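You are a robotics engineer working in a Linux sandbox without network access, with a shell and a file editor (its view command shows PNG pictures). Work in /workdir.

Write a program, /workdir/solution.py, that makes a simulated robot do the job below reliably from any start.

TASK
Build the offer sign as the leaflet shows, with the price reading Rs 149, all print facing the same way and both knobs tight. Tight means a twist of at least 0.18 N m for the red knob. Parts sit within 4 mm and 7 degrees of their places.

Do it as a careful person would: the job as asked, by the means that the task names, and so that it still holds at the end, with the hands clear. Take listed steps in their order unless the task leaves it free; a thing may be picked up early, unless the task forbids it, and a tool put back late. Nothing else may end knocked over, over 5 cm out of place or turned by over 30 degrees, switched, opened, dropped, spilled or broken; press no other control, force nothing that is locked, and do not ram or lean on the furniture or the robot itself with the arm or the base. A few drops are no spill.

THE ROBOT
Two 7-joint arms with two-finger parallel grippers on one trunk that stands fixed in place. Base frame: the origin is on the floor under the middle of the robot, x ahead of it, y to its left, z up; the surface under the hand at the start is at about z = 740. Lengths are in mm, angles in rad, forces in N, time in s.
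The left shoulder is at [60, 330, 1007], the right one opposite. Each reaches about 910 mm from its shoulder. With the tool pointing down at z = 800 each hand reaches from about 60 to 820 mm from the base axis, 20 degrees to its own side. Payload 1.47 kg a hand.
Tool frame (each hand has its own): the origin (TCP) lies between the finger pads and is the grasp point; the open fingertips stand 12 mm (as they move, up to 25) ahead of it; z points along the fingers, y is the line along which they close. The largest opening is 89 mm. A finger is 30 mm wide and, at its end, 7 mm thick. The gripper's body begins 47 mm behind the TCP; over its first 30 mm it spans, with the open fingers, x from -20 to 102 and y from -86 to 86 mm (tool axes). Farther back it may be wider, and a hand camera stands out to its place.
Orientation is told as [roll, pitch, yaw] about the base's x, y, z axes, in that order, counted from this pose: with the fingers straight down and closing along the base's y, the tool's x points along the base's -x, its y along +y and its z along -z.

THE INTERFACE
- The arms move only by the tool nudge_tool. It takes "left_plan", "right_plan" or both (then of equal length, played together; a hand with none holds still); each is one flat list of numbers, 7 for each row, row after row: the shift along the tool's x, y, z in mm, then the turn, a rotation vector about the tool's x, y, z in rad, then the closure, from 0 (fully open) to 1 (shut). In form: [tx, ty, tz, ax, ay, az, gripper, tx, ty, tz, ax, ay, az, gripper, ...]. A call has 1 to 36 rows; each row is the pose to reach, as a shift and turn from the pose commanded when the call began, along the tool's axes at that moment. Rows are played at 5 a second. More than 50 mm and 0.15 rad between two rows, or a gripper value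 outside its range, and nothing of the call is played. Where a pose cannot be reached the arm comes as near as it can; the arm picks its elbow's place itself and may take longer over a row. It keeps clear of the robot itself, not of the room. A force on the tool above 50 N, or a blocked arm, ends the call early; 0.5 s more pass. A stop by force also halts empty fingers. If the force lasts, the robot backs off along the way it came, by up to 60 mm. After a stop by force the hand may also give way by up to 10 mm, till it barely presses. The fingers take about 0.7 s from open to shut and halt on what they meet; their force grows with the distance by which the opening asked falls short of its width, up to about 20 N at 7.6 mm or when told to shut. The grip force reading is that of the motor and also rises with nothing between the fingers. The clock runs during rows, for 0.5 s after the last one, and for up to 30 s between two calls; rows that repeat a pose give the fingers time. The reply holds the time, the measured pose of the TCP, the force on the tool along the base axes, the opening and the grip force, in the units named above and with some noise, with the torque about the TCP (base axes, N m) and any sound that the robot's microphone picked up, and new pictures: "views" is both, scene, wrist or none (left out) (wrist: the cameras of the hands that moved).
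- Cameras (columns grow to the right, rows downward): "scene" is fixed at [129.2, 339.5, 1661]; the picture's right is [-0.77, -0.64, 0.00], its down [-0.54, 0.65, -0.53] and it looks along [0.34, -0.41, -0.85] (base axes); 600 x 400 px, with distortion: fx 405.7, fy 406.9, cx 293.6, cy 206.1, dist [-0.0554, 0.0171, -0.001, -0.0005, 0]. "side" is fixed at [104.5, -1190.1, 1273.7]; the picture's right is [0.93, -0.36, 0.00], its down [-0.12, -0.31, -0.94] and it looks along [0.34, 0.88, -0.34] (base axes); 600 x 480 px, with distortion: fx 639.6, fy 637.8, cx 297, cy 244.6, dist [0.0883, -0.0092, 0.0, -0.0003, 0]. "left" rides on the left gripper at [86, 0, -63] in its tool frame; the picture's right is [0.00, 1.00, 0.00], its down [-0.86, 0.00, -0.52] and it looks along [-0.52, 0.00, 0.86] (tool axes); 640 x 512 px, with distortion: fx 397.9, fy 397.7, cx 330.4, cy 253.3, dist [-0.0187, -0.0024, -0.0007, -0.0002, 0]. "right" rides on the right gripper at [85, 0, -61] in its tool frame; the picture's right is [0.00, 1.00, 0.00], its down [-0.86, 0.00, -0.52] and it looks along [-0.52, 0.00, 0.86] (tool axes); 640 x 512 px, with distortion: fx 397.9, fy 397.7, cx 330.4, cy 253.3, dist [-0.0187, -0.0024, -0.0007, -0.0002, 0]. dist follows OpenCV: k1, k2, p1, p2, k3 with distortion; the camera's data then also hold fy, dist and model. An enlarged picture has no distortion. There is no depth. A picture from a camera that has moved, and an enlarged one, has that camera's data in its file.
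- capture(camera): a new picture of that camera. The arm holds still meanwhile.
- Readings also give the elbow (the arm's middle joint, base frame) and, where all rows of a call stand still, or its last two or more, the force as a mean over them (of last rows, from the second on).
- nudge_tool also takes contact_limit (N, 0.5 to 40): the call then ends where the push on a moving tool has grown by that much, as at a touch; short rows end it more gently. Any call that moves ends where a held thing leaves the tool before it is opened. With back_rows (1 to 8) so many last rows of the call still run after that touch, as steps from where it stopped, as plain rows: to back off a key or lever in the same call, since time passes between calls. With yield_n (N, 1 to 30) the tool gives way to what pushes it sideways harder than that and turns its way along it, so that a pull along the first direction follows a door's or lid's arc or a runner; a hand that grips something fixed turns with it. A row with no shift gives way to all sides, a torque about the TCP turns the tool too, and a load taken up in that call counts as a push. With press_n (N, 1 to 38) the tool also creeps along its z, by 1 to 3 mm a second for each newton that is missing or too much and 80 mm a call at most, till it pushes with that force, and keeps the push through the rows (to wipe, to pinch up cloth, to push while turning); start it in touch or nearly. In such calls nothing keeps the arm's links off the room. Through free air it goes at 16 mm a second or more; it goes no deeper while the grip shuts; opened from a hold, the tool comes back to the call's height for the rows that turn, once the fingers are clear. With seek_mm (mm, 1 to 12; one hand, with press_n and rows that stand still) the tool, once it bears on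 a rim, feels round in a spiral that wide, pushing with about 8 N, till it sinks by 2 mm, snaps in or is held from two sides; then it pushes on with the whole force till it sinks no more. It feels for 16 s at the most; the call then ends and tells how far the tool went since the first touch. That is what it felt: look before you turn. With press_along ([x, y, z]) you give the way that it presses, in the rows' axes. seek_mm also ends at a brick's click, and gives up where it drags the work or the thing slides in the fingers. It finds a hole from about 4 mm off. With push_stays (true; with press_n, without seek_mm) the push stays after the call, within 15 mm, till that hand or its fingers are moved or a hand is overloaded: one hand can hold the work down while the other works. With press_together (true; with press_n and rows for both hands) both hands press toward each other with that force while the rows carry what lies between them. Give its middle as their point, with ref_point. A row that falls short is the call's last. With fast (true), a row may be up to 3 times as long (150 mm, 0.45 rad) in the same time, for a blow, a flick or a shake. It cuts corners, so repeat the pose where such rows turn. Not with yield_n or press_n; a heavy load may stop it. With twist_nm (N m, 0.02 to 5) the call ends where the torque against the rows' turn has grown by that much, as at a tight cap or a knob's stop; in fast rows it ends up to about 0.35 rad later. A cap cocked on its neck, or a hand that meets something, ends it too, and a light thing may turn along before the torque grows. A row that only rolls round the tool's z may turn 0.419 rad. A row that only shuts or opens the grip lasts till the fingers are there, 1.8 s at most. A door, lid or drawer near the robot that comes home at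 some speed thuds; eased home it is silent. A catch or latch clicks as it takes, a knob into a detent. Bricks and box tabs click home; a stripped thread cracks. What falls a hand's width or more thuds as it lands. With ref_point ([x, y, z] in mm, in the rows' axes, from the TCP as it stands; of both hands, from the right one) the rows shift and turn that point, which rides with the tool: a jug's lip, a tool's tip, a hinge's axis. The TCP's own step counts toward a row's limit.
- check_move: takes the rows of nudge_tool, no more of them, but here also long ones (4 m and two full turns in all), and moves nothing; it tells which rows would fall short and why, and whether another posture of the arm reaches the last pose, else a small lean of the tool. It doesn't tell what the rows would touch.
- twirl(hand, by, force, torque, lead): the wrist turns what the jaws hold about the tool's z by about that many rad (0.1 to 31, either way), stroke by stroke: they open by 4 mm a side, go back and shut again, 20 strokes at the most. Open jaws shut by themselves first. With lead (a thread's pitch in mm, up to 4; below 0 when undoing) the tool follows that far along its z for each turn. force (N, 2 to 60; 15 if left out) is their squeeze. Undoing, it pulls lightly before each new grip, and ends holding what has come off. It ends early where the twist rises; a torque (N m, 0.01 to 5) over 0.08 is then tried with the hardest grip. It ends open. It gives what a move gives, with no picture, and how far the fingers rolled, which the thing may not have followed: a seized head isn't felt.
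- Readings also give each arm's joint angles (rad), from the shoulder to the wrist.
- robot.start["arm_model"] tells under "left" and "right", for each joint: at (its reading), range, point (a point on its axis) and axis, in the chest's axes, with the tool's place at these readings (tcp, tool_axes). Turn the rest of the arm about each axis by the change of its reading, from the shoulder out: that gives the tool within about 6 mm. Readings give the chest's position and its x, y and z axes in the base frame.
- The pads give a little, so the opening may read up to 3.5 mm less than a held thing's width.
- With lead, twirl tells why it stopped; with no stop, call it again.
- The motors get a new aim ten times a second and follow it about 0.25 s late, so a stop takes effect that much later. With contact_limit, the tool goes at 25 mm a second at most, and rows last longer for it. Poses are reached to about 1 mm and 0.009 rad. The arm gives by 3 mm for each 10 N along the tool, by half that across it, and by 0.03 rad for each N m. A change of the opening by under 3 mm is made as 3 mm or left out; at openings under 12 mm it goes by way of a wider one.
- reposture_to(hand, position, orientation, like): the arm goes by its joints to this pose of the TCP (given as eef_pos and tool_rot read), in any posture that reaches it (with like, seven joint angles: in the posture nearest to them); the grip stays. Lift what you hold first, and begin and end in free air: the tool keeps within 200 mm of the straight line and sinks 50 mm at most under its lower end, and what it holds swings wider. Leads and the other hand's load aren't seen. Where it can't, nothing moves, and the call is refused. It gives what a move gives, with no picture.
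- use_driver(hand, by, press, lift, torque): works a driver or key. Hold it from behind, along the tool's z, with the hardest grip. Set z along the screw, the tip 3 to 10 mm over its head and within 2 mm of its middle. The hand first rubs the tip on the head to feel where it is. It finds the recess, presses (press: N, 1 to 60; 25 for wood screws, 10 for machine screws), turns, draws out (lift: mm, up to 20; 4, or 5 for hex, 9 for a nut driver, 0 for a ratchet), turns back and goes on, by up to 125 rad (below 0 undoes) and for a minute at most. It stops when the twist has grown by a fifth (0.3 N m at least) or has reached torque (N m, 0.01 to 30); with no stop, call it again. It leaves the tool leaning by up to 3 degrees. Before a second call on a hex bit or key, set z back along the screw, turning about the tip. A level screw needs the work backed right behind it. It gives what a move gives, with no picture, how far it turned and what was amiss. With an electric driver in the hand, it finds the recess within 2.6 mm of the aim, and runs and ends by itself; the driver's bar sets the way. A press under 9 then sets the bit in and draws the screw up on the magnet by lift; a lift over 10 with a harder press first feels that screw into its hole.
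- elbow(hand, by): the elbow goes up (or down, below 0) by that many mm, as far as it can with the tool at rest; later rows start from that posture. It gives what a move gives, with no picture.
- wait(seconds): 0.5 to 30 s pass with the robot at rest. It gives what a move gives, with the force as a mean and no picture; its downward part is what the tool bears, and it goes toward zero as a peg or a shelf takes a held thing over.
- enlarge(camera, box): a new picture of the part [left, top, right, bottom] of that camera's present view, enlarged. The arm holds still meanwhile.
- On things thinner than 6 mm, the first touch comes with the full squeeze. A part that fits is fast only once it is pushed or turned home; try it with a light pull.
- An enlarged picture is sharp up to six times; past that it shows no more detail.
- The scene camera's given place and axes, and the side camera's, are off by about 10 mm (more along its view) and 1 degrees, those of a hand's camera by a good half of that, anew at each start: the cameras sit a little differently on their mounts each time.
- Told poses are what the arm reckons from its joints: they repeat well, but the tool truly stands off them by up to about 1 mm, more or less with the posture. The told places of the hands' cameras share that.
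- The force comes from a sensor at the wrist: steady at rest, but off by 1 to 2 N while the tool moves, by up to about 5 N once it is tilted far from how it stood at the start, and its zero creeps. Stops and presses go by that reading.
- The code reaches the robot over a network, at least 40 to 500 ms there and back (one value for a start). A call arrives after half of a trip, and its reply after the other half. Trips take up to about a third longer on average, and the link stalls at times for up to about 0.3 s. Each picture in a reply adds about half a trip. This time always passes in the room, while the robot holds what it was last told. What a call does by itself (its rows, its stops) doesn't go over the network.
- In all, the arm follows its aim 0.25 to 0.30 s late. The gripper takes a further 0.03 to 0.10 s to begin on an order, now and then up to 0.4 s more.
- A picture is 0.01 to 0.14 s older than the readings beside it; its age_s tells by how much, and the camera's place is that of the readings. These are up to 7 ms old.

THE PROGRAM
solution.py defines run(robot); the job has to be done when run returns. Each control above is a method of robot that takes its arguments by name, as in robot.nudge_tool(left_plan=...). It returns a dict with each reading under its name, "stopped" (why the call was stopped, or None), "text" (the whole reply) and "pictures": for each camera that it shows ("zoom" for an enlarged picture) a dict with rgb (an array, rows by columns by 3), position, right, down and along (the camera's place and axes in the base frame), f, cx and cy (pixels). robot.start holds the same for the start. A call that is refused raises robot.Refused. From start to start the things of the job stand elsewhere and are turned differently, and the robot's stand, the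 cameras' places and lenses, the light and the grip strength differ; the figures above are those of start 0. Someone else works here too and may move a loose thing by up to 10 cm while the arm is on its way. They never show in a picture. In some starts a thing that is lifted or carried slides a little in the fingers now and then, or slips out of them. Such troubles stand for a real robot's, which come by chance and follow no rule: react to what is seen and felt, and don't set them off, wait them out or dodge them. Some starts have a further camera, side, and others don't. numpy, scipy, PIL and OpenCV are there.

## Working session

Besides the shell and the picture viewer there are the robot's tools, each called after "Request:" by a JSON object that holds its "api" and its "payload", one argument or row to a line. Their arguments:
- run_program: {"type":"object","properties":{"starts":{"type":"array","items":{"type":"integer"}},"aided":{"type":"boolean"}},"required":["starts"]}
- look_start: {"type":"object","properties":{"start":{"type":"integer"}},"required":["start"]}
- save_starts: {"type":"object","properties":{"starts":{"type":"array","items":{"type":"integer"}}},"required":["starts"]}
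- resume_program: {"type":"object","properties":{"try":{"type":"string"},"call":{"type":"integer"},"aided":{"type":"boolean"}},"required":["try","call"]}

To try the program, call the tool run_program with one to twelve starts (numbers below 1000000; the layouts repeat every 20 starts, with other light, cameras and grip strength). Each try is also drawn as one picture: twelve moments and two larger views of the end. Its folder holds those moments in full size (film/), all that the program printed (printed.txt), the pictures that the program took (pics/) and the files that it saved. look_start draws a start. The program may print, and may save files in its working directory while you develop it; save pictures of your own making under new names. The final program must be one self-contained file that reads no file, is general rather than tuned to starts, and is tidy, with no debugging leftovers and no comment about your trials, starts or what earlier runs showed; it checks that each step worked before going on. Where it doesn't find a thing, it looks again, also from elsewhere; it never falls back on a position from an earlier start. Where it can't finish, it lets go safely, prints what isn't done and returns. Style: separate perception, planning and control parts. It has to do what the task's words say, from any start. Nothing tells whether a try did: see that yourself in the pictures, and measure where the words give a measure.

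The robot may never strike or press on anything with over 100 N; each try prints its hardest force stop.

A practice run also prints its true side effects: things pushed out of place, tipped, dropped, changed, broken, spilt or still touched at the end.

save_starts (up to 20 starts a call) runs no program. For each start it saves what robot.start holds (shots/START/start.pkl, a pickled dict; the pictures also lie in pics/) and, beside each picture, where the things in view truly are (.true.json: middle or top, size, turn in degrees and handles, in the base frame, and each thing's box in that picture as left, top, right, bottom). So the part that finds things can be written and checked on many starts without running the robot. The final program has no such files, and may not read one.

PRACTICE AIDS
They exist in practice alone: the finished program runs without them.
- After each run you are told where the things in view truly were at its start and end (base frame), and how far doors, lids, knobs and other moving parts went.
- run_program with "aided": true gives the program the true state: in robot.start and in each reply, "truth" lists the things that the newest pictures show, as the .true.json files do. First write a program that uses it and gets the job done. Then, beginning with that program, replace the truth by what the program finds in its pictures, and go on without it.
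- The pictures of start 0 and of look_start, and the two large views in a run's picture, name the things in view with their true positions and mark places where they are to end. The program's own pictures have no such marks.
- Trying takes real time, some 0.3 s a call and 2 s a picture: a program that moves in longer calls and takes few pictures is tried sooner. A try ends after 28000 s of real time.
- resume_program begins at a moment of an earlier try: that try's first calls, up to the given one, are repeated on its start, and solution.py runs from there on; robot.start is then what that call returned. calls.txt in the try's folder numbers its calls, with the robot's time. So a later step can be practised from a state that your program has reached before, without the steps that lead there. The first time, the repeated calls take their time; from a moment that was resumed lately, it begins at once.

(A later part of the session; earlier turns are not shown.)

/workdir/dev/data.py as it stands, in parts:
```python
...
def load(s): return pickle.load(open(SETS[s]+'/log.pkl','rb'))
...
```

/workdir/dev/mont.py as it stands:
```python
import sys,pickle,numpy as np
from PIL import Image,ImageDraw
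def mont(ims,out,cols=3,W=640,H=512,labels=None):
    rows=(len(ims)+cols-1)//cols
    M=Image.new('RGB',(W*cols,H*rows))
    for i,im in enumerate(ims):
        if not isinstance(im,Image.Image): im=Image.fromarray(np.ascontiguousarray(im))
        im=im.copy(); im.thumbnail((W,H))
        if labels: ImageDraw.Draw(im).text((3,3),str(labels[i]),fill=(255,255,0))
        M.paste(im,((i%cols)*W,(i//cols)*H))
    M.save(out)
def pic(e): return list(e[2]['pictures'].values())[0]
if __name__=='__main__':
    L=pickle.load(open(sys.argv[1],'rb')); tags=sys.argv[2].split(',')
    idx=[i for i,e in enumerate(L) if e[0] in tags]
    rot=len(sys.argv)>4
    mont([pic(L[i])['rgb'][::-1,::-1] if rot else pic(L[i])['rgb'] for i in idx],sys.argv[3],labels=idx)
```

Request:
{"api": "run_program", "payload": {
  "starts": [91,95,96,97,94,81,82,83,85,86,90]
}}

```text
start 91: the program ran to its end; ended at 1479 s after 787 calls; force stops 0; side effects: none; picture: runs/036_start91/film.png
truly, at the start (base frame, mm): sign foot middle [532.0, 83.0, 757.0], turned -16.0 degrees; sign post middle [426.0, 347.0, 824.0], turned -106.0 degrees; sign post middle [493.0, 328.0, 824.0], turned -106.0 degrees; red price rail middle [583.0, 475.0, 763.0], turned -178.0 degrees; rupee price block middle [491.0, -157.0, 781.0], turned -97.0 degrees; one price block middle [575.0, -92.0, 781.0], turned -97.0 degrees; four price block middle [557.0, -234.0, 781.0], turned -97.0 degrees; nine price block middle [501.0, -82.0, 781.0], turned -97.0 degrees; black top rail middle [512.0, 395.0, 768.0], turned -16.0 degrees; offer poster middle [638.0, -172.0, 781.0], turned -97.0 degrees; red knob middle [440.0, -107.0, 754.0], turned 83.0 degrees; red knob middle [430.0, -186.0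, 754.0], turned 83.0 degrees; seven price block middle [482.0, -228.0, 781.0], turned -97.0 degrees; five price block middle [566.0, -163.0, 781.0], turned -97.0 degrees; price block tray middle [531.0, -159.0, 752.0], turned -97.0 degrees; sign frame tray middle [513.0, 400.0, 754.0], turned -106.0 degrees
truly, at the end (base frame, mm): sign foot middle [513.0, 80.0, 757.0], turned -22.0 degrees; sign post middle [606.0, 42.0, 830.0], turned 64.0 degrees; sign post middle [421.0, 117.0, 830.0], turned 155.0 degrees; red price rail middle [513.0, 80.0, 815.0], turned -22.0 degrees; rupee price block middle [458.0, 101.0, 846.0], turned -22.0 degrees; one price block middle [495.0, 86.0, 846.0], turned -22.0 degrees; four price block middle [532.0, 71.0, 846.0], turned -22.0 degrees; nine price block middle [570.0, 56.0, 846.0], turned -22.0 degrees; black top rail middle [513.0, 80.0, 900.0], turned -22.0 degrees; offer poster middle [513.0, 80.0, 932.0], turned -22.0 degrees; red knob middle [606.0, 42.0, 905.0], turned 37.0 degrees; red knob middle [421.0, 117.0, 905.0], turned 39.0 degrees; sign frame tray middle [513.0, 400.0, 754.0], turned -106.0 degrees; seven price block middle [482.0, -228.0, 781.0], turned -97.0 degrees
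The sign is built.
sim 1479s cpu 296s calls 787

start 95: the program ran to its end; ended at 1667 s after 820 calls; force stops 0; side effects: none; picture: runs/036_start95/film.png
truly, at the start (base frame, mm): sign foot middle [589.0, 67.0, 757.0], turned 3.0 degrees; sign post middle [553.0, 300.0, 824.0], turned -101.0 degrees; sign post middle [621.0, 287.0, 824.0], turned -101.0 degrees; red price rail middle [648.0, 425.0, 763.0], turned -11.0 degrees; rupee price block middle [593.0, -227.0, 781.0], turned -99.0 degrees; one price block middle [680.0, -165.0, 781.0], turned -99.0 degrees; four price block middle [696.0, -314.0, 766.0], turned -99.0 degrees; nine price block middle [606.0, -153.0, 781.0], turned -99.0 degrees; black top rail middle [635.0, 356.0, 768.0], turned -11.0 degrees; offer poster middle [741.0, -248.0, 781.0], turned -99.0 degrees; red knob middle [544.0, -175.0, 754.0], turned 81.0 degrees; red knob middle [531.0, -254.0, 754.0], turned 81.0 degrees; seven price block middle [581.0, -298.0, 781.0], turned -99.0 degrees; five price block middle [668.0, -236.0, 781.0], turned -99.0 degrees; sign frame tray middle [635.0, 361.0, 754.0], turned -101.0 degrees; price block tray middle [633.0, -230.0, 752.0], turned -99.0 degrees
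truly, at the end (base frame, mm): sign foot middle [542.0, 29.0, 757.0], turned -47.0 degrees; sign post middle [474.0, 103.0, 830.0], turned 130.0 degrees; sign post middle [610.0, -45.0, 830.0], turned -141.0 degrees; red price rail middle [542.0, 29.0, 815.0], turned -47.0 degrees; rupee price block middle [502.0, 73.0, 846.0], turned -47.0 degrees; one price block middle [530.0, 42.0, 846.0], turned -48.0 degrees; four price block middle [556.0, 14.0, 846.0], turned -48.0 degrees; nine price block middle [584.0, -17.0, 846.0], turned -46.0 degrees; black top rail middle [542.0, 29.0, 900.0], turned -47.0 degrees; offer poster middle [542.0, 29.0, 932.0], turned -47.0 degrees; red knob middle [610.0, -45.0, 905.0], turned -170.0 degrees; red knob middle [474.0, 103.0, 905.0], turned 8.0 degrees; seven price block middle [584.0, -298.0, 781.0], turned -99.0 degrees
832s pick !! the left arm stopped: stopped in row 6 (left hand): the held thing left the tool; the commanded pose is now the measured one
1659s inspect !! the sign lacks the 4
Stopped, as the sign lacks the 4. Not done: check the sign.
sim 1667s cpu 276s calls 820

start 96: the program ran to its end; ended at 1364 s after 701 calls; force stops 0; side effects: none; picture: runs/036_start96/film.png
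truly, at the start (base frame, mm): sign foot middle [618.0, -9.0, 757.0], turned -31.0 degrees; sign post middle [562.0, 225.0, 824.0], turned -95.0 degrees; sign post middle [632.0, 219.0, 824.0], turned -95.0 degrees; red price rail middle [678.0, 375.0, 763.0], turned 166.0 degrees; rupee price block middle [574.0, -261.0, 781.0], turned -93.0 degrees; one price block middle [652.0, -189.0, 781.0], turned -93.0 degrees; four price block middle [666.0, -413.0, 750.0], turned -3.0 degrees; nine price block middle [577.0, -186.0, 781.0], turned -93.0 degrees; black top rail middle [638.0, 289.0, 768.0], turned -5.0 degrees; offer poster middle [721.0, -265.0, 781.0], turned -93.0 degrees; red knob middle [519.0, -215.0, 754.0], turned 87.0 degrees; red knob middle [515.0, -295.0, 754.0], turned 87.0 degrees; seven price block middle [570.0, -333.0, 781.0], turned -93.0 degrees; five price block middle [649.0, -261.0, 781.0], turned -93.0 degrees; price block tray middle [614.0, -260.0, 752.0], turned -93.0 degrees
truly, at the end (base frame, mm): sign foot middle [531.0, 9.0, 757.0], turned -65.0 degrees; sign post middle [574.0, -82.0, 830.0], turned -159.0 degrees; sign post middle [488.0, 99.0, 830.0], turned -158.0 degrees; red price rail middle [531.0, 9.0, 815.0], turned -65.0 degrees; rupee price block middle [505.0, 62.0, 846.0], turned -65.0 degrees; one price block middle [523.0, 25.0, 846.0], turned -65.0 degrees; four price block middle [540.0, -10.0, 846.0], turned -65.0 degrees; nine price block middle [557.0, -47.0, 846.0], turned -65.0 degrees; black top rail middle [531.0, 9.0, 900.0], turned -64.0 degrees; offer poster middle [531.0, 10.0, 932.0], turned -64.0 degrees; red knob middle [574.0, -82.0, 905.0], turned -5.0 degrees; red knob middle [488.0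, 99.0, 905.0], turned -7.0 degrees; seven price block middle [570.0, -333.0, 781.0], turned -93.0 degrees
1359s inspect !! the sign lacks the Rs and the 1 and the 4 and the 9
Stopped, as the sign lacks the Rs and the 1 and the 4 and the 9. Not done: check the sign.
sim 1364s cpu 214s calls 701

start 97: the program ran to its end; ended at 1538 s after 808 calls; force stops 0; side effects: none; picture: runs/036_start97/film.png
truly, at the start (base frame, mm): sign foot middle [559.0, 75.0, 757.0], turned 171.0 degrees; sign post middle [494.0, 304.0, 824.0], turned -113.0 degrees; sign post middle [558.0, 277.0, 824.0], turned -113.0 degrees; red price rail middle [613.0, 406.0, 763.0], turned -23.0 degrees; rupee price block middle [510.0, -202.0, 781.0], turned -92.0 degrees; one price block middle [588.0, -130.0, 781.0], turned -92.0 degrees; four price block middle [653.0, -367.0, 750.0], turned 25.0 degrees; nine price block middle [513.0, -127.0, 781.0], turned -92.0 degrees; black top rail middle [579.0, 352.0, 768.0], turned 162.0 degrees; offer poster middle [657.0, -205.0, 781.0], turned -92.0 degrees; red knob middle [455.0, -157.0, 754.0], turned 88.0 degrees; red knob middle [452.0, -237.0, 754.0], turned 88.0 degrees; seven price block middle [507.0, -274.0, 781.0], turned -92.0 degrees; five price block middle [585.0, -202.0, 781.0], turned -92.0 degrees; price block tray middle [550.0, -201.0, 752.0], turned -92.0 degrees; sign frame tray middle [587.0, 346.0, 754.0], turned -113.0 degrees
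truly, at the end (base frame, mm): sign foot middle [533.0, 56.0, 757.0], turned 153.0 degrees; sign post middle [623.0, 11.0, 830.0], turned -120.0 degrees; sign post middle [443.0, 100.0, 830.0], turned 60.0 degrees; red price rail middle [533.0, 56.0, 815.0], turned 153.0 degrees; rupee price block middle [587.0, 29.0, 846.0], turned 153.0 degrees; one price block middle [550.0, 48.0, 846.0], turned 153.0 degrees; four price block middle [516.0, 65.0, 846.0], turned 153.0 degrees; nine price block middle [478.0, 84.0, 846.0], turned 154.0 degrees; black top rail middle [533.0, 56.0, 900.0], turned 154.0 degrees; offer poster middle [533.0, 56.0, 932.0], turned 154.0 degrees; red knob middle [443.0, 101.0, 905.0], turned -37.0 degrees; red knob middle [623.0, 11.0, 905.0], turned -139.0 degrees; seven price block middle [507.0, -274.0, 781.0], turned -92.0 degrees; sign frame tray middle [587.0, 346.0, 754.0], turned -113.0 degrees
711s pick !! the knob has moved
The sign is built.
sim 1537s cpu 289s calls 808

start 94: the program ran to its end; ended at 1477 s after 811 calls; force stops 0; side effects: none; picture: runs/036_start94/film.png
truly, at the start (base frame, mm): sign foot middle [654.0, 37.0, 757.0], turned -92.0 degrees; sign post middle [545.0, 220.0, 824.0], turned -90.0 degrees; sign post middle [615.0, 220.0, 824.0], turned -90.0 degrees; red price rail middle [609.0, 418.0, 758.0], turned 149.0 degrees; rupee price block middle [572.0, -271.0, 781.0], turned -95.0 degrees; one price block middle [654.0, -203.0, 781.0], turned -95.0 degrees; four price block middle [640.0, -347.0, 781.0], turned -95.0 degrees; nine price block middle [579.0, -196.0, 781.0], turned -95.0 degrees; black top rail middle [700.0, 291.0, 767.0], turned -165.0 degrees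; offer poster middle [719.0, -282.0, 781.0], turned -95.0 degrees; red knob middle [520.0, -222.0, 754.0], turned 85.0 degrees; red knob middle [512.0, -302.0, 754.0], turned 85.0 degrees; five price block middle [647.0, -275.0, 781.0], turned -95.0 degrees; seven price block middle [565.0, -342.0, 781.0], turned -95.0 degrees; price block tray middle [612.0, -272.0, 752.0], turned -95.0 degrees
truly, at the end (base frame, mm): sign foot middle [536.0, 19.0, 757.0], turned -64.0 degrees; sign post middle [492.0, 109.0, 830.0], turned -156.0 degrees; sign post middle [579.0, -72.0, 830.0], turned 22.0 degrees; red price rail middle [536.0, 19.0, 815.0], turned -64.0 degrees; rupee price block middle [511.0, 72.0, 846.0], turned -64.0 degrees; one price block middle [528.0, 35.0, 846.0], turned -64.0 degrees; four price block middle [544.0, 1.0, 846.0], turned -65.0 degrees; nine price block middle [562.0, -37.0, 846.0], turned -66.0 degrees; black top rail middle [536.0, 19.0, 900.0], turned 116.0 degrees; offer poster middle [537.0, 18.0, 932.0], turned -64.0 degrees; red knob middle [579.0, -72.0, 905.0], turned 29.0 degrees; red knob middle [492.0, 109.0, 905.0], turned 3.0 degrees; seven price block middle [567.0, -343.0, 781.0], turned -96.0 degrees
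1115s set_down !! there is no clear way for the right hand
1469s inspect !! the sign lacks the Rs and the 1 and the 4 and the 9
Stopped, as the sign lacks the Rs and the 1 and the 4 and the 9. Not done: check the sign.
sim 1477s cpu 217s calls 811

start 81: the program ran to its end; ended at 1529 s after 775 calls; force stops 0; side effects: none; picture: runs/036_start81/film.png
truly, at the start (base frame, mm): sign foot middle [686.0, -22.0, 757.0], turned -130.0 degrees; sign post middle [567.0, 193.0, 824.0], turned -91.0 degrees; sign post middle [637.0, 193.0, 824.0], turned -91.0 degrees; red price rail middle [659.0, 341.0, 763.0], turned 13.0 degrees; rupee price block middle [628.0, -305.0, 781.0], turned -91.0 degrees; one price block middle [704.0, -231.0, 781.0], turned -91.0 degrees; four price block middle [702.0, -375.0, 781.0], turned -91.0 degrees; nine price block middle [629.0, -230.0, 781.0], turned -91.0 degrees; black top rail middle [637.0, 263.0, 768.0], turned -1.0 degrees; offer poster middle [775.0, -304.0, 781.0], turned -91.0 degrees; red knob middle [572.0, -261.0, 754.0], turned 89.0 degrees; red knob middle [570.0, -341.0, 754.0], turned 89.0 degrees; sign frame tray middle [637.0, 268.0, 754.0], turned -91.0 degrees
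truly, at the end (base frame, mm): sign foot middle [616.0, -58.0, 757.0], turned -149.0 degrees; sign post middle [530.0, -110.0, 830.0], turned 27.0 degrees; sign post middle [702.0, -7.0, 830.0], turned -153.0 degrees; red price rail middle [616.0, -58.0, 815.0], turned -149.0 degrees; rupee price block middle [667.0, -27.0, 846.0], turned -149.0 degrees; one price block middle [632.0, -49.0, 846.0], turned -148.0 degrees; four price block middle [599.0, -68.0, 846.0], turned -149.0 degrees; nine price block middle [563.0, -90.0, 846.0], turned -148.0 degrees; black top rail middle [616.0, -58.0, 900.0], turned -149.0 degrees; offer poster middle [617.0, -57.0, 932.0], turned -149.0 degrees; red knob middle [702.0, -7.0, 905.0], turned 95.0 degrees; red knob middle [530.0, -110.0, 905.0], turned 89.0 degrees; seven price block middle [593.0, -376.0, 781.0], turned -91.0 degrees
The sign is built.
sim 1529s cpu 236s calls 775

start 82: the program ran to its end; ended at 1357 s after 713 calls; force stops 0; side effects: none; picture: runs/036_start82/film.png
truly, at the start (base frame, mm): sign foot middle [587.0, 49.0, 757.0], turned -87.0 degrees; sign post middle [500.0, 297.0, 824.0], turned -93.0 degrees; sign post middle [570.0, 294.0, 824.0], turned -93.0 degrees; red price rail middle [462.0, 291.0, 759.0], turned -94.0 degrees; rupee price block middle [502.0, -212.0, 781.0], turned -93.0 degrees; one price block middle [581.0, -141.0, 781.0], turned -93.0 degrees; four price block middle [596.0, -313.0, 779.0], turned 177.0 degrees; nine price block middle [506.0, -137.0, 781.0], turned -93.0 degrees; black top rail middle [689.0, 245.0, 764.0], turned -88.0 degrees; offer poster middle [651.0, -217.0, 781.0], turned -93.0 degrees; red knob middle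 [448.0, -166.0, 754.0], turned 87.0 degrees; red knob middle [443.0, -246.0, 754.0], turned 87.0 degrees; seven price block middle [498.0, -284.0, 781.0], turned -93.0 degrees; five price block middle [577.0, -213.0, 781.0], turned -93.0 degrees; price block tray middle [542.0, -211.0, 752.0], turned -93.0 degrees
truly, at the end (base frame, mm): sign foot middle [548.0, 52.0, 757.0], turned -62.0 degrees; sign post middle [502.0, 141.0, 830.0], turned -156.0 degrees; sign post middle [594.0, -36.0, 830.0], turned 24.0 degrees; red price rail middle [548.0, 52.0, 815.0], turned -62.0 degrees; rupee price block middle [520.0, 105.0, 846.0], turned -62.0 degrees; one price block middle [539.0, 69.0, 846.0], turned -62.0 degrees; four price block middle [558.0, 35.0, 846.0], turned -62.0 degrees; nine price block middle [408.0, -36.0, 750.0], turned -71.0 degrees; black top rail middle [548.0, 52.0, 900.0], turned -62.0 degrees; offer poster middle [548.0, 51.0, 932.0], turned -62.0 degrees; red knob middle [502.0, 141.0, 905.0], turned 1.0 degrees; red knob middle [595.0, -36.0, 905.0], turned 0.0 degrees; seven price block middle [497.0, -284.0, 781.0], turned -93.0 degrees; sign frame tray middle [574.0, 369.0, 754.0], turned -93.0 degrees
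1347s inspect !! the sign lacks the 9
Stopped, as the sign lacks the 9. Not done: check the sign.
sim 1357s cpu 214s calls 713

start 83: the program ran to its end; ended at 1476 s after 712 calls; force stops 0; side effects: none; picture: runs/036_start83/film.png
truly, at the start (base frame, mm): sign foot middle [552.0, -61.0, 757.0], turned -13.0 degrees; sign post middle [414.0, 249.0, 824.0], turned -110.0 degrees; sign post middle [480.0, 225.0, 824.0], turned -110.0 degrees; red price rail middle [528.0, 356.0, 763.0], turned -20.0 degrees; rupee price block middle [475.0, -268.0, 781.0], turned -90.0 degrees; one price block middle [550.0, -193.0, 781.0], turned -90.0 degrees; four price block middle [550.0, -337.0, 781.0], turned -90.0 degrees; nine price block middle [475.0, -193.0, 781.0], turned -90.0 degrees; black top rail middle [482.0, 273.0, 768.0], turned 164.0 degrees; offer poster middle [622.0, -265.0, 781.0], turned -90.0 degrees; red knob middle [418.0, -225.0, 754.0], turned 90.0 degrees; red knob middle [418.0, -305.0, 754.0], turned 90.0 degrees; five price block middle [550.0, -265.0, 781.0], turned -90.0 degrees; seven price block middle [475.0, -340.0, 781.0], turned -90.0 degrees; price block tray middle [515.0, -265.0, 752.0], turned -90.0 degrees; red dishcloth middle [867.0, -352.0, 760.0], its own corners [[824.0, -286.0, 741.0], [804.0, -417.0, 760.0], [844.0, -403.0, 774.0], [961.0, -330.0, 741.0]], 28% lying open
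truly, at the end (base frame, mm): sign foot middle [552.0, -61.0, 757.0], turned -13.0 degrees; sign post middle [454.0, -38.0, 830.0], turned 163.0 degrees; sign post middle [649.0, -84.0, 830.0], turned -17.0 degrees; red price rail middle [552.0, -61.0, 815.0], turned -13.0 degrees; rupee price block middle [494.0, -47.0, 846.0], turned -14.0 degrees; one price block middle [533.0, -56.0, 846.0], turned -15.0 degrees; four price block middle [571.0, -65.0, 846.0], turned -13.0 degrees; nine price block middle [611.0, -75.0, 846.0], turned -13.0 degrees; black top rail middle [551.0, -61.0, 900.0], turned 167.0 degrees; offer poster middle [552.0, -62.0, 932.0], turned -13.0 degrees; red knob middle [454.0, -38.0, 905.0], turned 42.0 degrees; red knob middle [649.0, -85.0, 905.0], turned 50.0 degrees; seven price block middle [474.0, -340.0, 781.0], turned -90.0 degrees; sign frame tray middle [506.0, 295.0, 754.0], turned -110.0 degrees; five price block middle [549.0, -265.0, 781.0], turned -90.0 degrees; price block tray middle [513.0, -265.0, 752.0], turned -90.0 degrees
The sign is built.
sim 1476s cpu 213s calls 712

start 85: the program ran to its end; ended at 1496 s after 778 calls; force stops 0; side effects: none; picture: runs/036_start85/film.png
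truly, at the start (base frame, mm): sign foot middle [416.0, -34.0, 757.0], turned 86.0 degrees; sign post middle [363.0, 196.0, 824.0], turned -103.0 degrees; sign post middle [431.0, 181.0, 824.0], turned -103.0 degrees; red price rail middle [508.0, 295.0, 763.0], turned 168.0 degrees; rupee price block middle [451.0, -309.0, 781.0], turned -96.0 degrees; one price block middle [534.0, -243.0, 781.0], turned -96.0 degrees; four price block middle [495.0, -484.0, 750.0], turned 158.0 degrees; nine price block middle [459.0, -235.0, 781.0], turned -96.0 degrees; black top rail middle [447.0, 249.0, 768.0], turned -13.0 degrees; offer poster middle [599.0, -323.0, 781.0], turned -96.0 degrees; red knob middle [399.0, -260.0, 754.0], turned 84.0 degrees; red knob middle [390.0, -339.0, 754.0], turned 84.0 degrees; seven price block middle [443.0, -381.0, 781.0], turned -96.0 degrees; five price block middle [526.0, -315.0, 781.0], turned -96.0 degrees; sign frame tray middle [448.0, 254.0, 754.0], turned -103.0 degrees; price block tray middle [491.0, -311.0, 752.0], turned -96.0 degrees
truly, at the end (base frame, mm): sign foot middle [416.0, -34.0, 757.0], turned 86.0 degrees; sign post middle [423.0, 66.0, 830.0], turned -98.0 degrees; sign post middle [409.0, -134.0, 830.0], turned 173.0 degrees; red price rail middle [415.0, -34.0, 815.0], turned 86.0 degrees; rupee price block middle [411.0, -93.0, 846.0], turned 88.0 degrees; one price block middle [413.0, -53.0, 846.0], turned 87.0 degrees; four price block middle [417.0, -15.0, 846.0], turned 86.0 degrees; nine price block middle [420.0, 28.0, 846.0], turned 86.0 degrees; black top rail middle [416.0, -34.0, 900.0], turned -94.0 degrees; offer poster middle [416.0, -32.0, 932.0], turned 87.0 degrees; red knob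 middle [409.0, -134.0, 905.0], turned 151.0 degrees; red knob middle [423.0, 66.0, 905.0], turned 150.0 degrees; seven price block middle [446.0, -382.0, 781.0], turned -95.0 degrees; five price block middle [528.0, -315.0, 781.0], turned -96.0 degrees; price block tray middle [494.0, -312.0, 752.0], turned -96.0 degrees; sign frame tray middle [448.0, 254.0, 754.0], turned -103.0 degrees
1490s inspect !! the sign lacks the 9
Stopped, as the sign lacks the 9. Not done: check the sign.
sim 1496s cpu 302s calls 778

start 86: the program ran to its end; ended at 1608 s after 915 calls; force stops 0; side effects: none; picture: runs/036_start86/film.png
truly, at the start (base frame, mm): sign foot middle [674.0, -15.0, 757.0], turned 175.0 degrees; sign post middle [605.0, 220.0, 824.0], turned -92.0 degrees; sign post middle [675.0, 217.0, 824.0], turned -92.0 degrees; red price rail middle [660.0, 383.0, 762.0], turned -171.0 degrees; rupee price block middle [614.0, -256.0, 781.0], turned -96.0 degrees; one price block middle [696.0, -188.0, 781.0], turned -96.0 degrees; four price block middle [746.0, -425.0, 750.0], turned 141.0 degrees; nine price block middle [622.0, -181.0, 781.0], turned -96.0 degrees; black top rail middle [523.0, 189.0, 758.0], turned 104.0 degrees; offer poster middle [761.0, -267.0, 781.0], turned -96.0 degrees; red knob middle [562.0, -207.0, 754.0], turned 84.0 degrees; red knob middle [554.0, -287.0, 754.0], turned 84.0 degrees; seven price block middle [607.0, -327.0, 781.0], turned -96.0 degrees; five price block middle [689.0, -260.0, 781.0], turned -96.0 degrees; price block tray middle [654.0, -257.0, 752.0], turned -96.0 degrees; sign frame tray middle [678.0, 292.0, 754.0], turned -92.0 degrees
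truly, at the end (base frame, mm): sign foot middle [611.0, -20.0, 757.0], turned -175.0 degrees; sign post middle [511.0, -28.0, 830.0], turned 1.0 degrees; sign post middle [711.0, -12.0, 830.0], turned -88.0 degrees; red price rail middle [611.0, -20.0, 815.0], turned -175.0 degrees; rupee price block middle [671.0, -15.0, 846.0], turned -176.0 degrees; one price block middle [629.0, -19.0, 846.0], turned -176.0 degrees; four price block middle [591.0, -22.0, 846.0], turned -175.0 degrees; nine price block middle [548.0, -26.0, 846.0], turned -176.0 degrees; black top rail middle [610.0, -20.0, 900.0], turned -175.0 degrees; offer poster middle [609.0, -21.0, 932.0], turned -175.0 degrees; red knob middle [511.0, -29.0, 905.0], turned 107.0 degrees; red knob middle [711.0, -12.0, 905.0], turned 107.0 degrees; seven price block middle [617.0, -322.0, 781.0], turned -96.0 degrees
truly, parts that move: brown sampler box right back ear turns from 90 (shut) to 0 (open) degrees: 0 at the start, 0 to 0 on the way, 0 at the end; brown sampler box right front ear turns from 90 (shut) to 0 (open) degrees: -0 at the start, -0 to -0 on the way, -0 at the end; brown sampler box right side turns from 90 (shut) to 0 (open) degrees: -0 at the start, -0 to -0 on the way, -0 at the end; brown sampler box right lid wing turns from 90 (shut) to 0 (open) degrees: 0 at the start, 0 to 0 on the way, 0 at the end
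1148s pick !! the fingers didn't close on the knob
1505s confirm !! the poster isn't seated
1541s confirm !! the poster isn't seated
The sign is built.
sim 1608s cpu 301s calls 915

start 90: the simulator could not run this start; take another
```

```bash
cd /workdir; grep -nE "install|tighten|inspect|confirm|gone" runs/036_start82/trace.txt | cut -c1-170 | tail -42
```

```text
22:  164 #69 p15 install post foot [-100.0,0,12]
35:  196 #91 p18  confirm post@[501.0, 139.7, 829.5] y-62 l0
38:  202 #97 p20 install post foot [100.0,0,12]
51:  234 #119 p23  confirm post@[593.4, -36.9, 829.5] y-62 l0
54:  241 #125 p25 install price rail foot [0,0,66.6]
78:  284 #153 p30  confirm price rail@[547.3, 51.5, 814.6] y-62 l0
81:  292 #159 p32 install Rs price rail [-59.7,0,6]
107:  337 #188 p37  confirm Rs@[519.4, 106.2, 845.7] y-62 l0
110:  343 #194 p39 install 1 price rail [-18.6,0,6]
127:  380 #220 p43  confirm 1@[539.3, 69.2, 845.7] y-62 l0
130:  386 #226 p45 install 4 price rail [19.4,0,6]
151:  435 #257 p50  confirm 4@[556.8, 35.6, 845.6] y-62 l0
154:  441 #263 p52 install 9 price rail [61.9,0,6]
172:  475 #288 p56  confirm 9@[576.4, -2.0, 845.6] y-62 l0
175:  482 #294 p58 install top rail foot [0,0,147]
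190:  518 #317 p61  confirm top rail@[547.5, 51.8, 900.0] y-62 l0
193:  524 #323 p63 install knob top rail [-100.0,0,16.2]
209:  560 #345 p66  confirm knob@[501.6, 141.4, 911.2] y-62 l0
212:  567 #351 p68 tighten knob@[501.2, 141.5, 911.2] y-62 l0 top rail@[548.1, 53.2, 900.0] y-62 l0
270:  972 #498 p68 install knob top rail [100.0,0,16.2]
284: 1003 #519 p71  confirm knob@[593.7, -35.7, 911.2] y-62 l0
287: 1009 #525 p73 tighten knob@[593.7, -36.1, 911.2] y-62 l0 top rail@[547.0, 52.3, 900.0] y-62 l0
347: 1297 #676 p73 install poster top rail [0,0,10]
359: 1325 #697 p76  confirm poster@[547.8, 51.4, 932.0] y-62 l0
362: 1331 #703 p78 inspect
364: 1347 #711 p80  gone? post@[501.6, 141.1, 829.5] y-62 l0 False s0.74 c1.00 [47.]
365: 1347 #711 p80  gone? price rail@[548.0, 53.4, 814.7] y-62 l0 False s0.81 c1.00 [142.]
366: 1347 #711 p80  gone? Rs@[519.6, 107.1, 845.7] y-62 l0 False s0.66 c0.99 [33.]
367: 1347 #711 p80  gone? 1@[539.3, 69.9, 845.7] y-62 l0 False s0.49 c0.79 [18.]
368: 1347 #711 p80  gone? 4@[557.1, 36.4, 845.6] y-62 l0 False s0.50 c1.00 [14.]
369: 1347 #711 p80  gone? 9@[576.9, -1.4, 845.6] y-62 l0 True s0.05 c0.10 [31. 19.]
370: 1347 #711 p80  gone? top rail@[547.5, 52.5, 900.0] y-62 l0 False s0.74 c1.00 [204. 202.]
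371: 1347 #711 p80  gone? knob@[501.7, 142.2, 905.0] y-62 l0 False s0.78 c1.00 [78. 31.]
372: 1347 #711 p80  gone? knob@[594.4, -35.7, 905.0] y-62 l0 False s0.80 c1.00 [74. 33.]
373: 1347 #711 p80  gone? poster@[547.5, 52.5, 932.0] y-62 l0 False s0.80 c1.00 [132. 132.]
```

View /workdir/runs/036_start82/film.png

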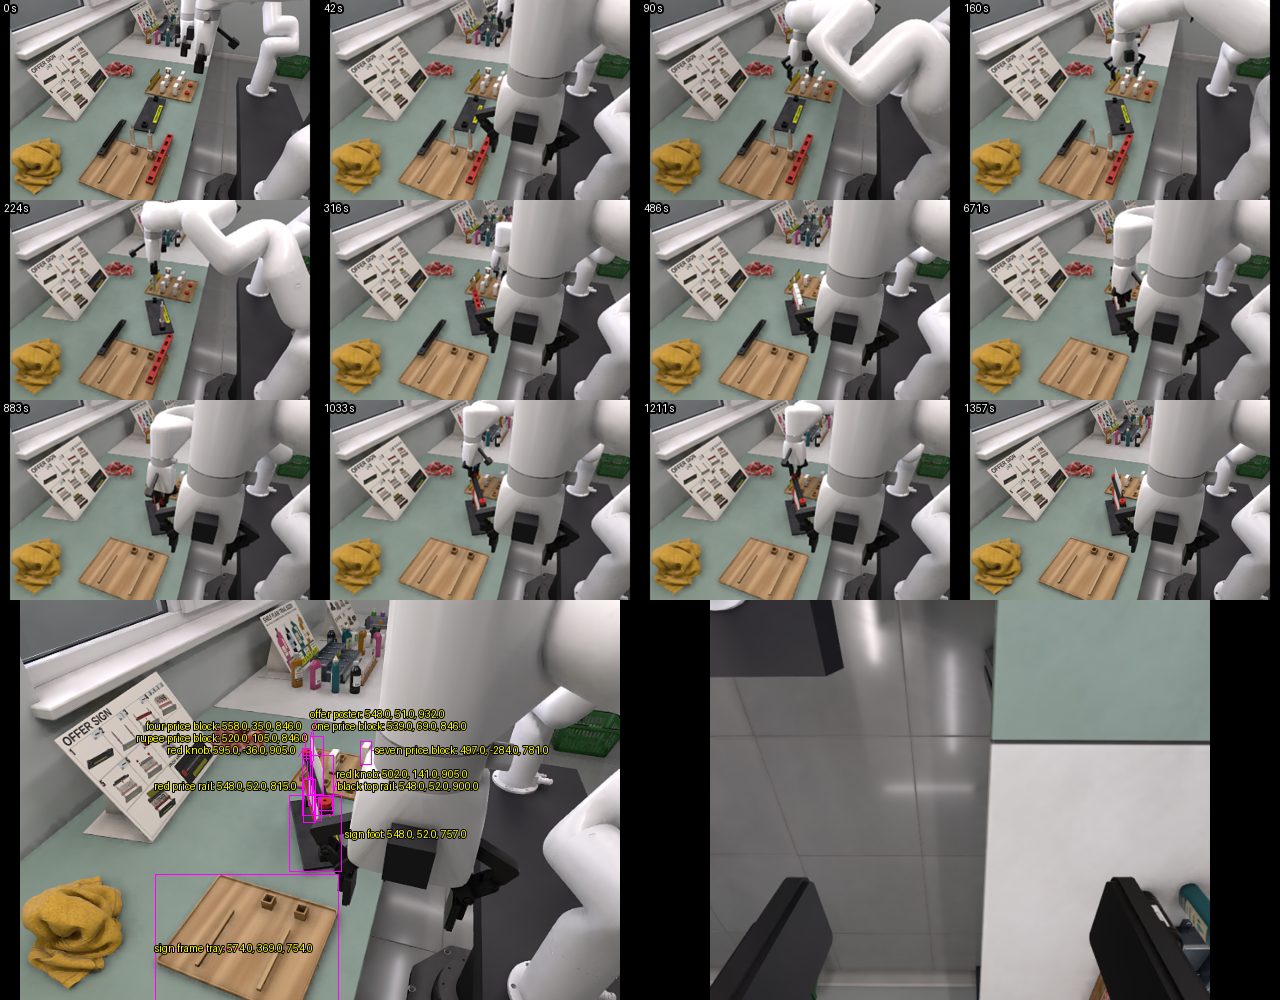

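```bash
cd /workdir; grep -nE ">>" runs/036_start82/trace.txt | cut -c1-230 | tail -20; cat dev/pics.py | head -20; python - <<'E'
import pickle
s,L=pickle.load(open('/workdir/runs/036_start82/rec.pkl','rb'))
print([(i+1,round(q['clock'])) for i,(n,k,q) in enumerate(L) if n=='capture' and q['clock']>440])
E
```

```text
2:    1 #1 p0  >> elbow {'hand': 'left', 'by': 150} left hand out of reach, approached as far as the arm can: row 1
3:    3 #2 p0  >> elbow {'hand': 'right', 'by': 150} right hand out of reach, approached as far as the arm can: row 1
244:  919 #446 p68  >> nudge_tool {'twist_nm': 0.12} stopped in row 5 (right hand): the torque grew by the amount asked; the commanded pose is now the measured one
319: 1240 #620 p73  >> nudge_tool {'twist_nm': 0.12} stopped in row 4 (right hand): the torque grew by the amount asked; the commanded pose is now the measured one
"""pics.py run call,call,... [cols] [W]: montage of the recorded pictures taken at these call numbers (1-based as in the trace)"""
import sys,pickle,cv2; sys.path.insert(0,'/workdir/dev')
from mont import mont
start,log=pickle.load(open('/workdir/runs/%s/rec.pkl'%sys.argv[1],'rb'))
calls=[int(a) for a in sys.argv[2].split(',')]; ims=[]
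for c in calls:
    while not log[c-1][2]['pictures']: c-=1
    ims.append(cv2.imdecode(list(log[c-1][2]['pictures'].values())[0]['rgb'],1))
W=int(sys.argv[4]) if len(sys.argv)>4 else 640
mont(ims,'/tmp/m.png',int(sys.argv[3]) if len(sys.argv)>3 else 2,W,W*4//5,labels=calls)Traceback (most recent call last):
  File "<stdin>", line 3, in <module>
KeyError: 'clock'
```

```bash
cd /workdir; python - <<'E'
import pickle
s,L=pickle.load(open('/workdir/runs/036_start82/rec.pkl','rb'))
print([(i+1,round(L[i-1][2].get('clock',0))) for i,(n,k,q) in enumerate(L) if n=='capture' and i>280])
E
python dev/pics.py 036_start82 294,323,351,519,525,697 3 480
```

```text
[(282, 468), (291, 478), (294, 482), (299, 493), (308, 505), (311, 511), (320, 520), (323, 524), (328, 537), (337, 548), (340, 554), (348, 563), (351, 567), (502, 980), (511, 992), (514, 996), (522, 1005), (525, 1009), (679, 1300), (688, 1312), (691, 1317), (700, 1327), (703, 1331), (707, 1338), (711, 1347)]
```

View /tmp/m.png

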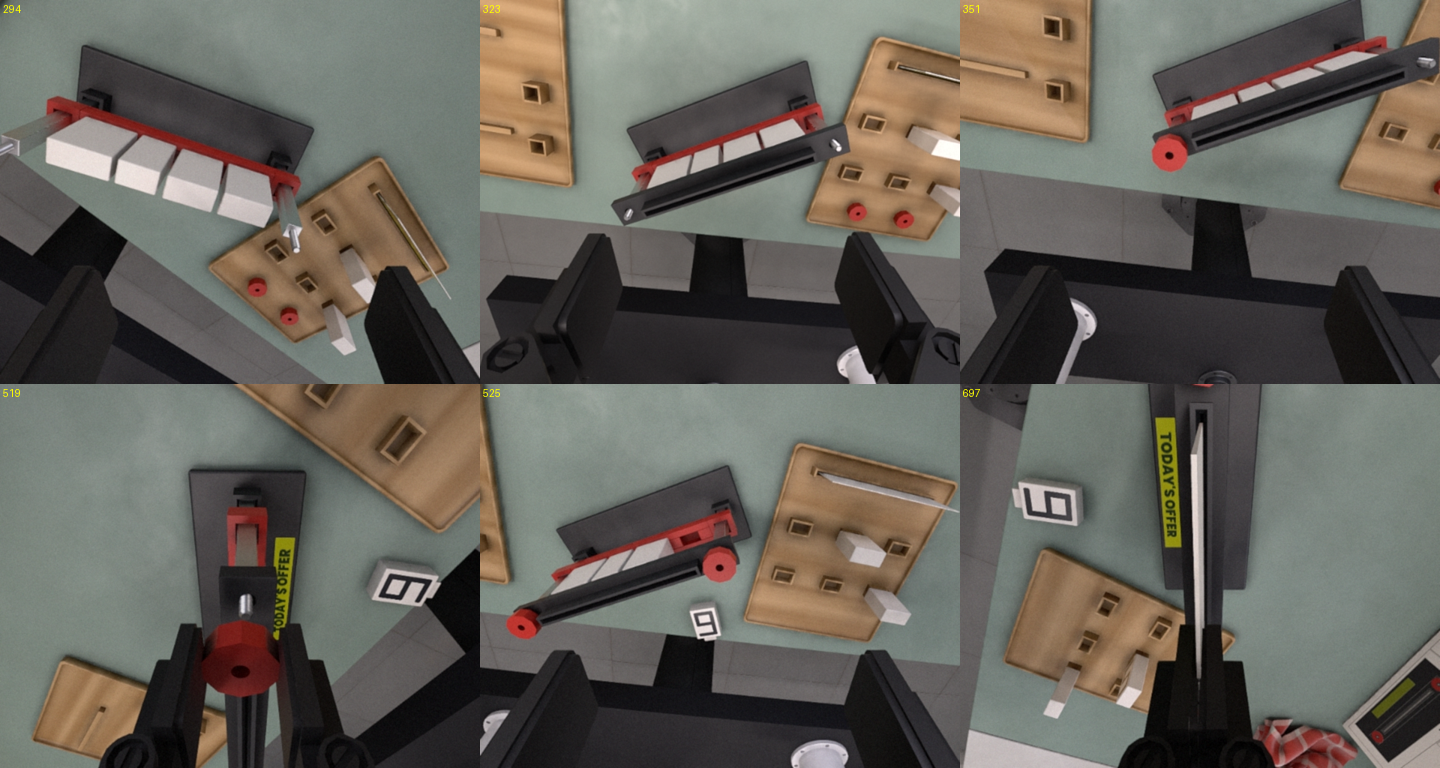

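```bash
cd /workdir; cat src/b_parts.py | sed -n 1,173p
```

```text
from a_geom import *

# =============================================================================
# The parts. Each has its origin under its middle, z up and its print toward -y.
# =============================================================================

TABLE = 740.0
SPAN = 100.0
PLATE_TOP, SOCKET_TOP, COLLAR_TOP, SHOULDER, RAIL_TOP, STUD_TOP, RIDGE_TOP = 12, 34, 66.6, 147, 157, 168, 173
BLOCK_WIDTHS = {"Rs": 44, "1": 30, "4": 38, "9": 39, "5": 40, "7": 37}
POCKETS = {"Rs": -59.7, "1": -18.6, "4": 19.4, "9": 61.9}
LABEL_Y = -36.1
STARS = np.arange(-60, 61, 30)
# The strokes of each block's print, as lines through points (x, z) of its face.
STROKES = {
    "Rs": [[(-16, 23), (-16, 52), (-6, 52), (-1, 48), (-1, 42), (-6, 38), (-16, 38)], [(-9, 38), (-1, 23)],
           [(14, 39), (10, 41), (6, 38), (7, 34), (14, 30), (15, 26), (10, 23), (6, 25)]],
    "1": [[(0, 18), (0, 59)]],
    "4": [[(-12, 59), (-12, 38), (12, 38)], [(12, 59), (12, 18)]],
    "9": [[(12, 38), (-12, 38), (-12, 59), (12, 59), (12, 18), (-12, 18)]],
    "5": [[(12, 59), (-12, 59), (-12, 38), (12, 38), (12, 18), (-12, 18)]],
    "7": [[(-12, 59), (12, 59), (12, 18)]],
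}


def foot_shape():
    shape = Shape("dark")
    shape.block(250, 100, 0, PLATE_TOP, radius=3)
    for x in (-SPAN, SPAN):
        shape.block(22.8, 22.8, PLATE_TOP, SOCKET_TOP, radius=0.4, x=x)
        shape.rectangle(x, 0, SOCKET_TOP, 16.5, 16.5)
    shape.rectangle(0, LABEL_Y, PLATE_TOP + 0.6, 131, 19.1)
    shape.marks = "dark", lattice((-118, -20, PLATE_TOP), (118, 44, PLATE_TOP), 12)
    return shape


def post_shape():
    shape = Shape(None, symmetry=4)
    shape.block(11.9, 11.9, 0, 135, radius=0.5)
    shape.block(20.8, 20.8, 49.4, 54.6, radius=0.4)
    shape.solid((-2.2, -2.2, 135), (2.2, 2.2, 155))
    shape.rod(3, 136, 154)
    shape.circle(0, 156, 2)
    shape.marks = "white", np.vstack([lattice((-8, -8, 53), (8, 8, 53), 16), lattice((-3, -3, 135), (3, 3, 135), 6)])
    return shape


def price_rail_shape():
    shape = Shape("red")
    shape.block(226, 25.9, 0, 16, radius=0.5)
    for x in (-SPAN, SPAN):
        shape.rectangle(x, 0, 16, 15, 15)
        shape.rectangle(x, 0, 0, 15, 15, up=-1)
    for x in POCKETS.values():
        shape.rectangle(x, 0, 16, 21.5, 11.5)
    return shape


def top_rail_shape():
    shape = Shape("black", symmetry=2)
    shape.block(226, 26, 0, 9.8, radius=0.5)
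    shape.block(161, 10, 9.8, 26, radius=0.3)
    shape.rectangle(0, 0, 26, 156, 4.5)
    for x in (-SPAN, SPAN):
        shape.circle(x, 9.8, 3.5)
    return shape


def block_shape(width):
    shape = Shape("white")
    shape.block(width, 19.9, 10, 66, radius=0.8)
    shape.block(20, 10, 0, 10, radius=0.5)
    return shape


def knob_shape():
    shape = Shape("red", symmetry=10)
    shape.prism(10, 14.06, 5, 16)
    shape.circle(0, 16, 3.3)
    shape.rod(7.8, 0, 5)
    for half in ((13.2, 4.3), (11.0, 8.2), (4.3, 13.2)):
        shape.solid((-half[0], -half[1], 5), (*half, 16))
    shape.solid((-5.5, -5.5, 0), (5.5, 5.5, 5))
    return shape


def poster_shape():
    """Its lower edge is left out, as a slot hides that."""
    shape = Shape(None)
    shape.block(150, 1.2, 0, 70)
    shape.edge((-75, -0.6, 52), (75, -0.6, 52), -EY)
    shape.edges = shape.edges[shape.edges[:, 2] > 18]
    shape.marks = "yellow", lattice((-66, 0, 29), (66, 0, 47), 20)
    return shape


def tray_shape(length, width):
    shape = Shape(None)
    x, y = length / 2, width / 2
    for low, high in (((-x, -y), (x, 4 - y)), ((-x, y - 4), (x, y)), ((-x, -y), (4 - x, y)), ((x - 4, -y), (x, y))):
        shape.solid((*low, 8), (*high, 14))
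    return shape


def jaws_shape():
    """The outline of the open fingers as the hand's camera sees it, in the tool frame."""
    shape = Shape(None)
    shape.solid((-1, -1, -1), (1, 1, 1))
    for side in (1, -1):
        shape.edge((15, 52.6 * side, 3), (15, 52.6 * side, 10), EX, side * EY)
        shape.edge((15, 48.6 * side, 11), (15, 51.6 * side, 11), EX, EZ)
        shape.edge((13, 44.6 * side, 10.55), (-12, 44.6 * side, 10.55), -side * EY, EZ)
        shape.edge((-14, 44.6 * side, 8.5), (-14, 44.6 * side, -3.5), -side * EY, -EX)
    shape.marks = "black", lattice((0, -48, 0), (0, 48, 0), 96)
    return shape


SHAPES = {"jaws": jaws_shape(), "foot": foot_shape(), "post": post_shape(), "price rail": price_rail_shape(),
          "top rail": top_rail_shape(), "knob": knob_shape(), "poster": poster_shape(),
          "block": block_shape(38), **{text: block_shape(width) for text, width in BLOCK_WIDTHS.items()}}


@dataclass(eq=False)
class Body:
    """A thing in the room, the views that it was found in, and whether its front is known."""
    kind: str
    pose: np.ndarray
    shape: Shape = None
    views: list = field(default_factory=list)
    support: float = 0.0
    read: bool = False

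    def __post_init__(self):
        self.shape = self.shape or SHAPES[self.kind]

    @property
    def middle(self):
        return apply(self.pose, self.shape.middle)

    @property
    def centred(self):
        return pose(self.middle, self.pose[:3, :3])

    @property
    def bottom(self):
        return apply(self.pose, self.shape.corners)[:, 2].min()

    @property
    def top(self):
        return apply(self.pose, self.shape.corners)[:, 2].max()


def fingertip(opening):
    """How far the fingertips stand ahead of the TCP."""
    return np.sqrt(55 ** 2 - (opening / 2 - 9) ** 2) - 29.7


def finger_boxes(opening):
    """Both fingers with their links and the palm, in the tool frame."""
    half, tip = opening / 2, fingertip(opening)
    finger = np.array([[(-16, half, tip - 42), (16, half + 7, tip)],
                       [(-9, half + 7, tip - 42), (9, half + 14, tip - 6)],
                       [(-14, half + 1, tip - 62), (14, half + 22, tip - 42)],
                       [(-14, 0.6 * half, tip - 95), (14, 0.74 * half + 53.5, tip - 52)]])
    mirrored = np.sort(finger * (1, -1, 1), axis=1)
    return np.concatenate([finger, mirrored, [[(-22, -54, -80), (22, 54, -47)]]])


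def hand_boxes(opening):
    """The whole hand with its wrist and camera, in the tool frame."""
    rest = [[(-38, -54, -150), (38, 54, -80)], [(-45, -45, -290), (45, 45, -150)],
            [(70, -15, -94), (108, 15, -56)], [(30, -7, -130), (80, 7, -80)], [(-60, -20, -116), (-30, 20, -74)]]
    return np.concatenate([finger_boxes(opening), rest])
```

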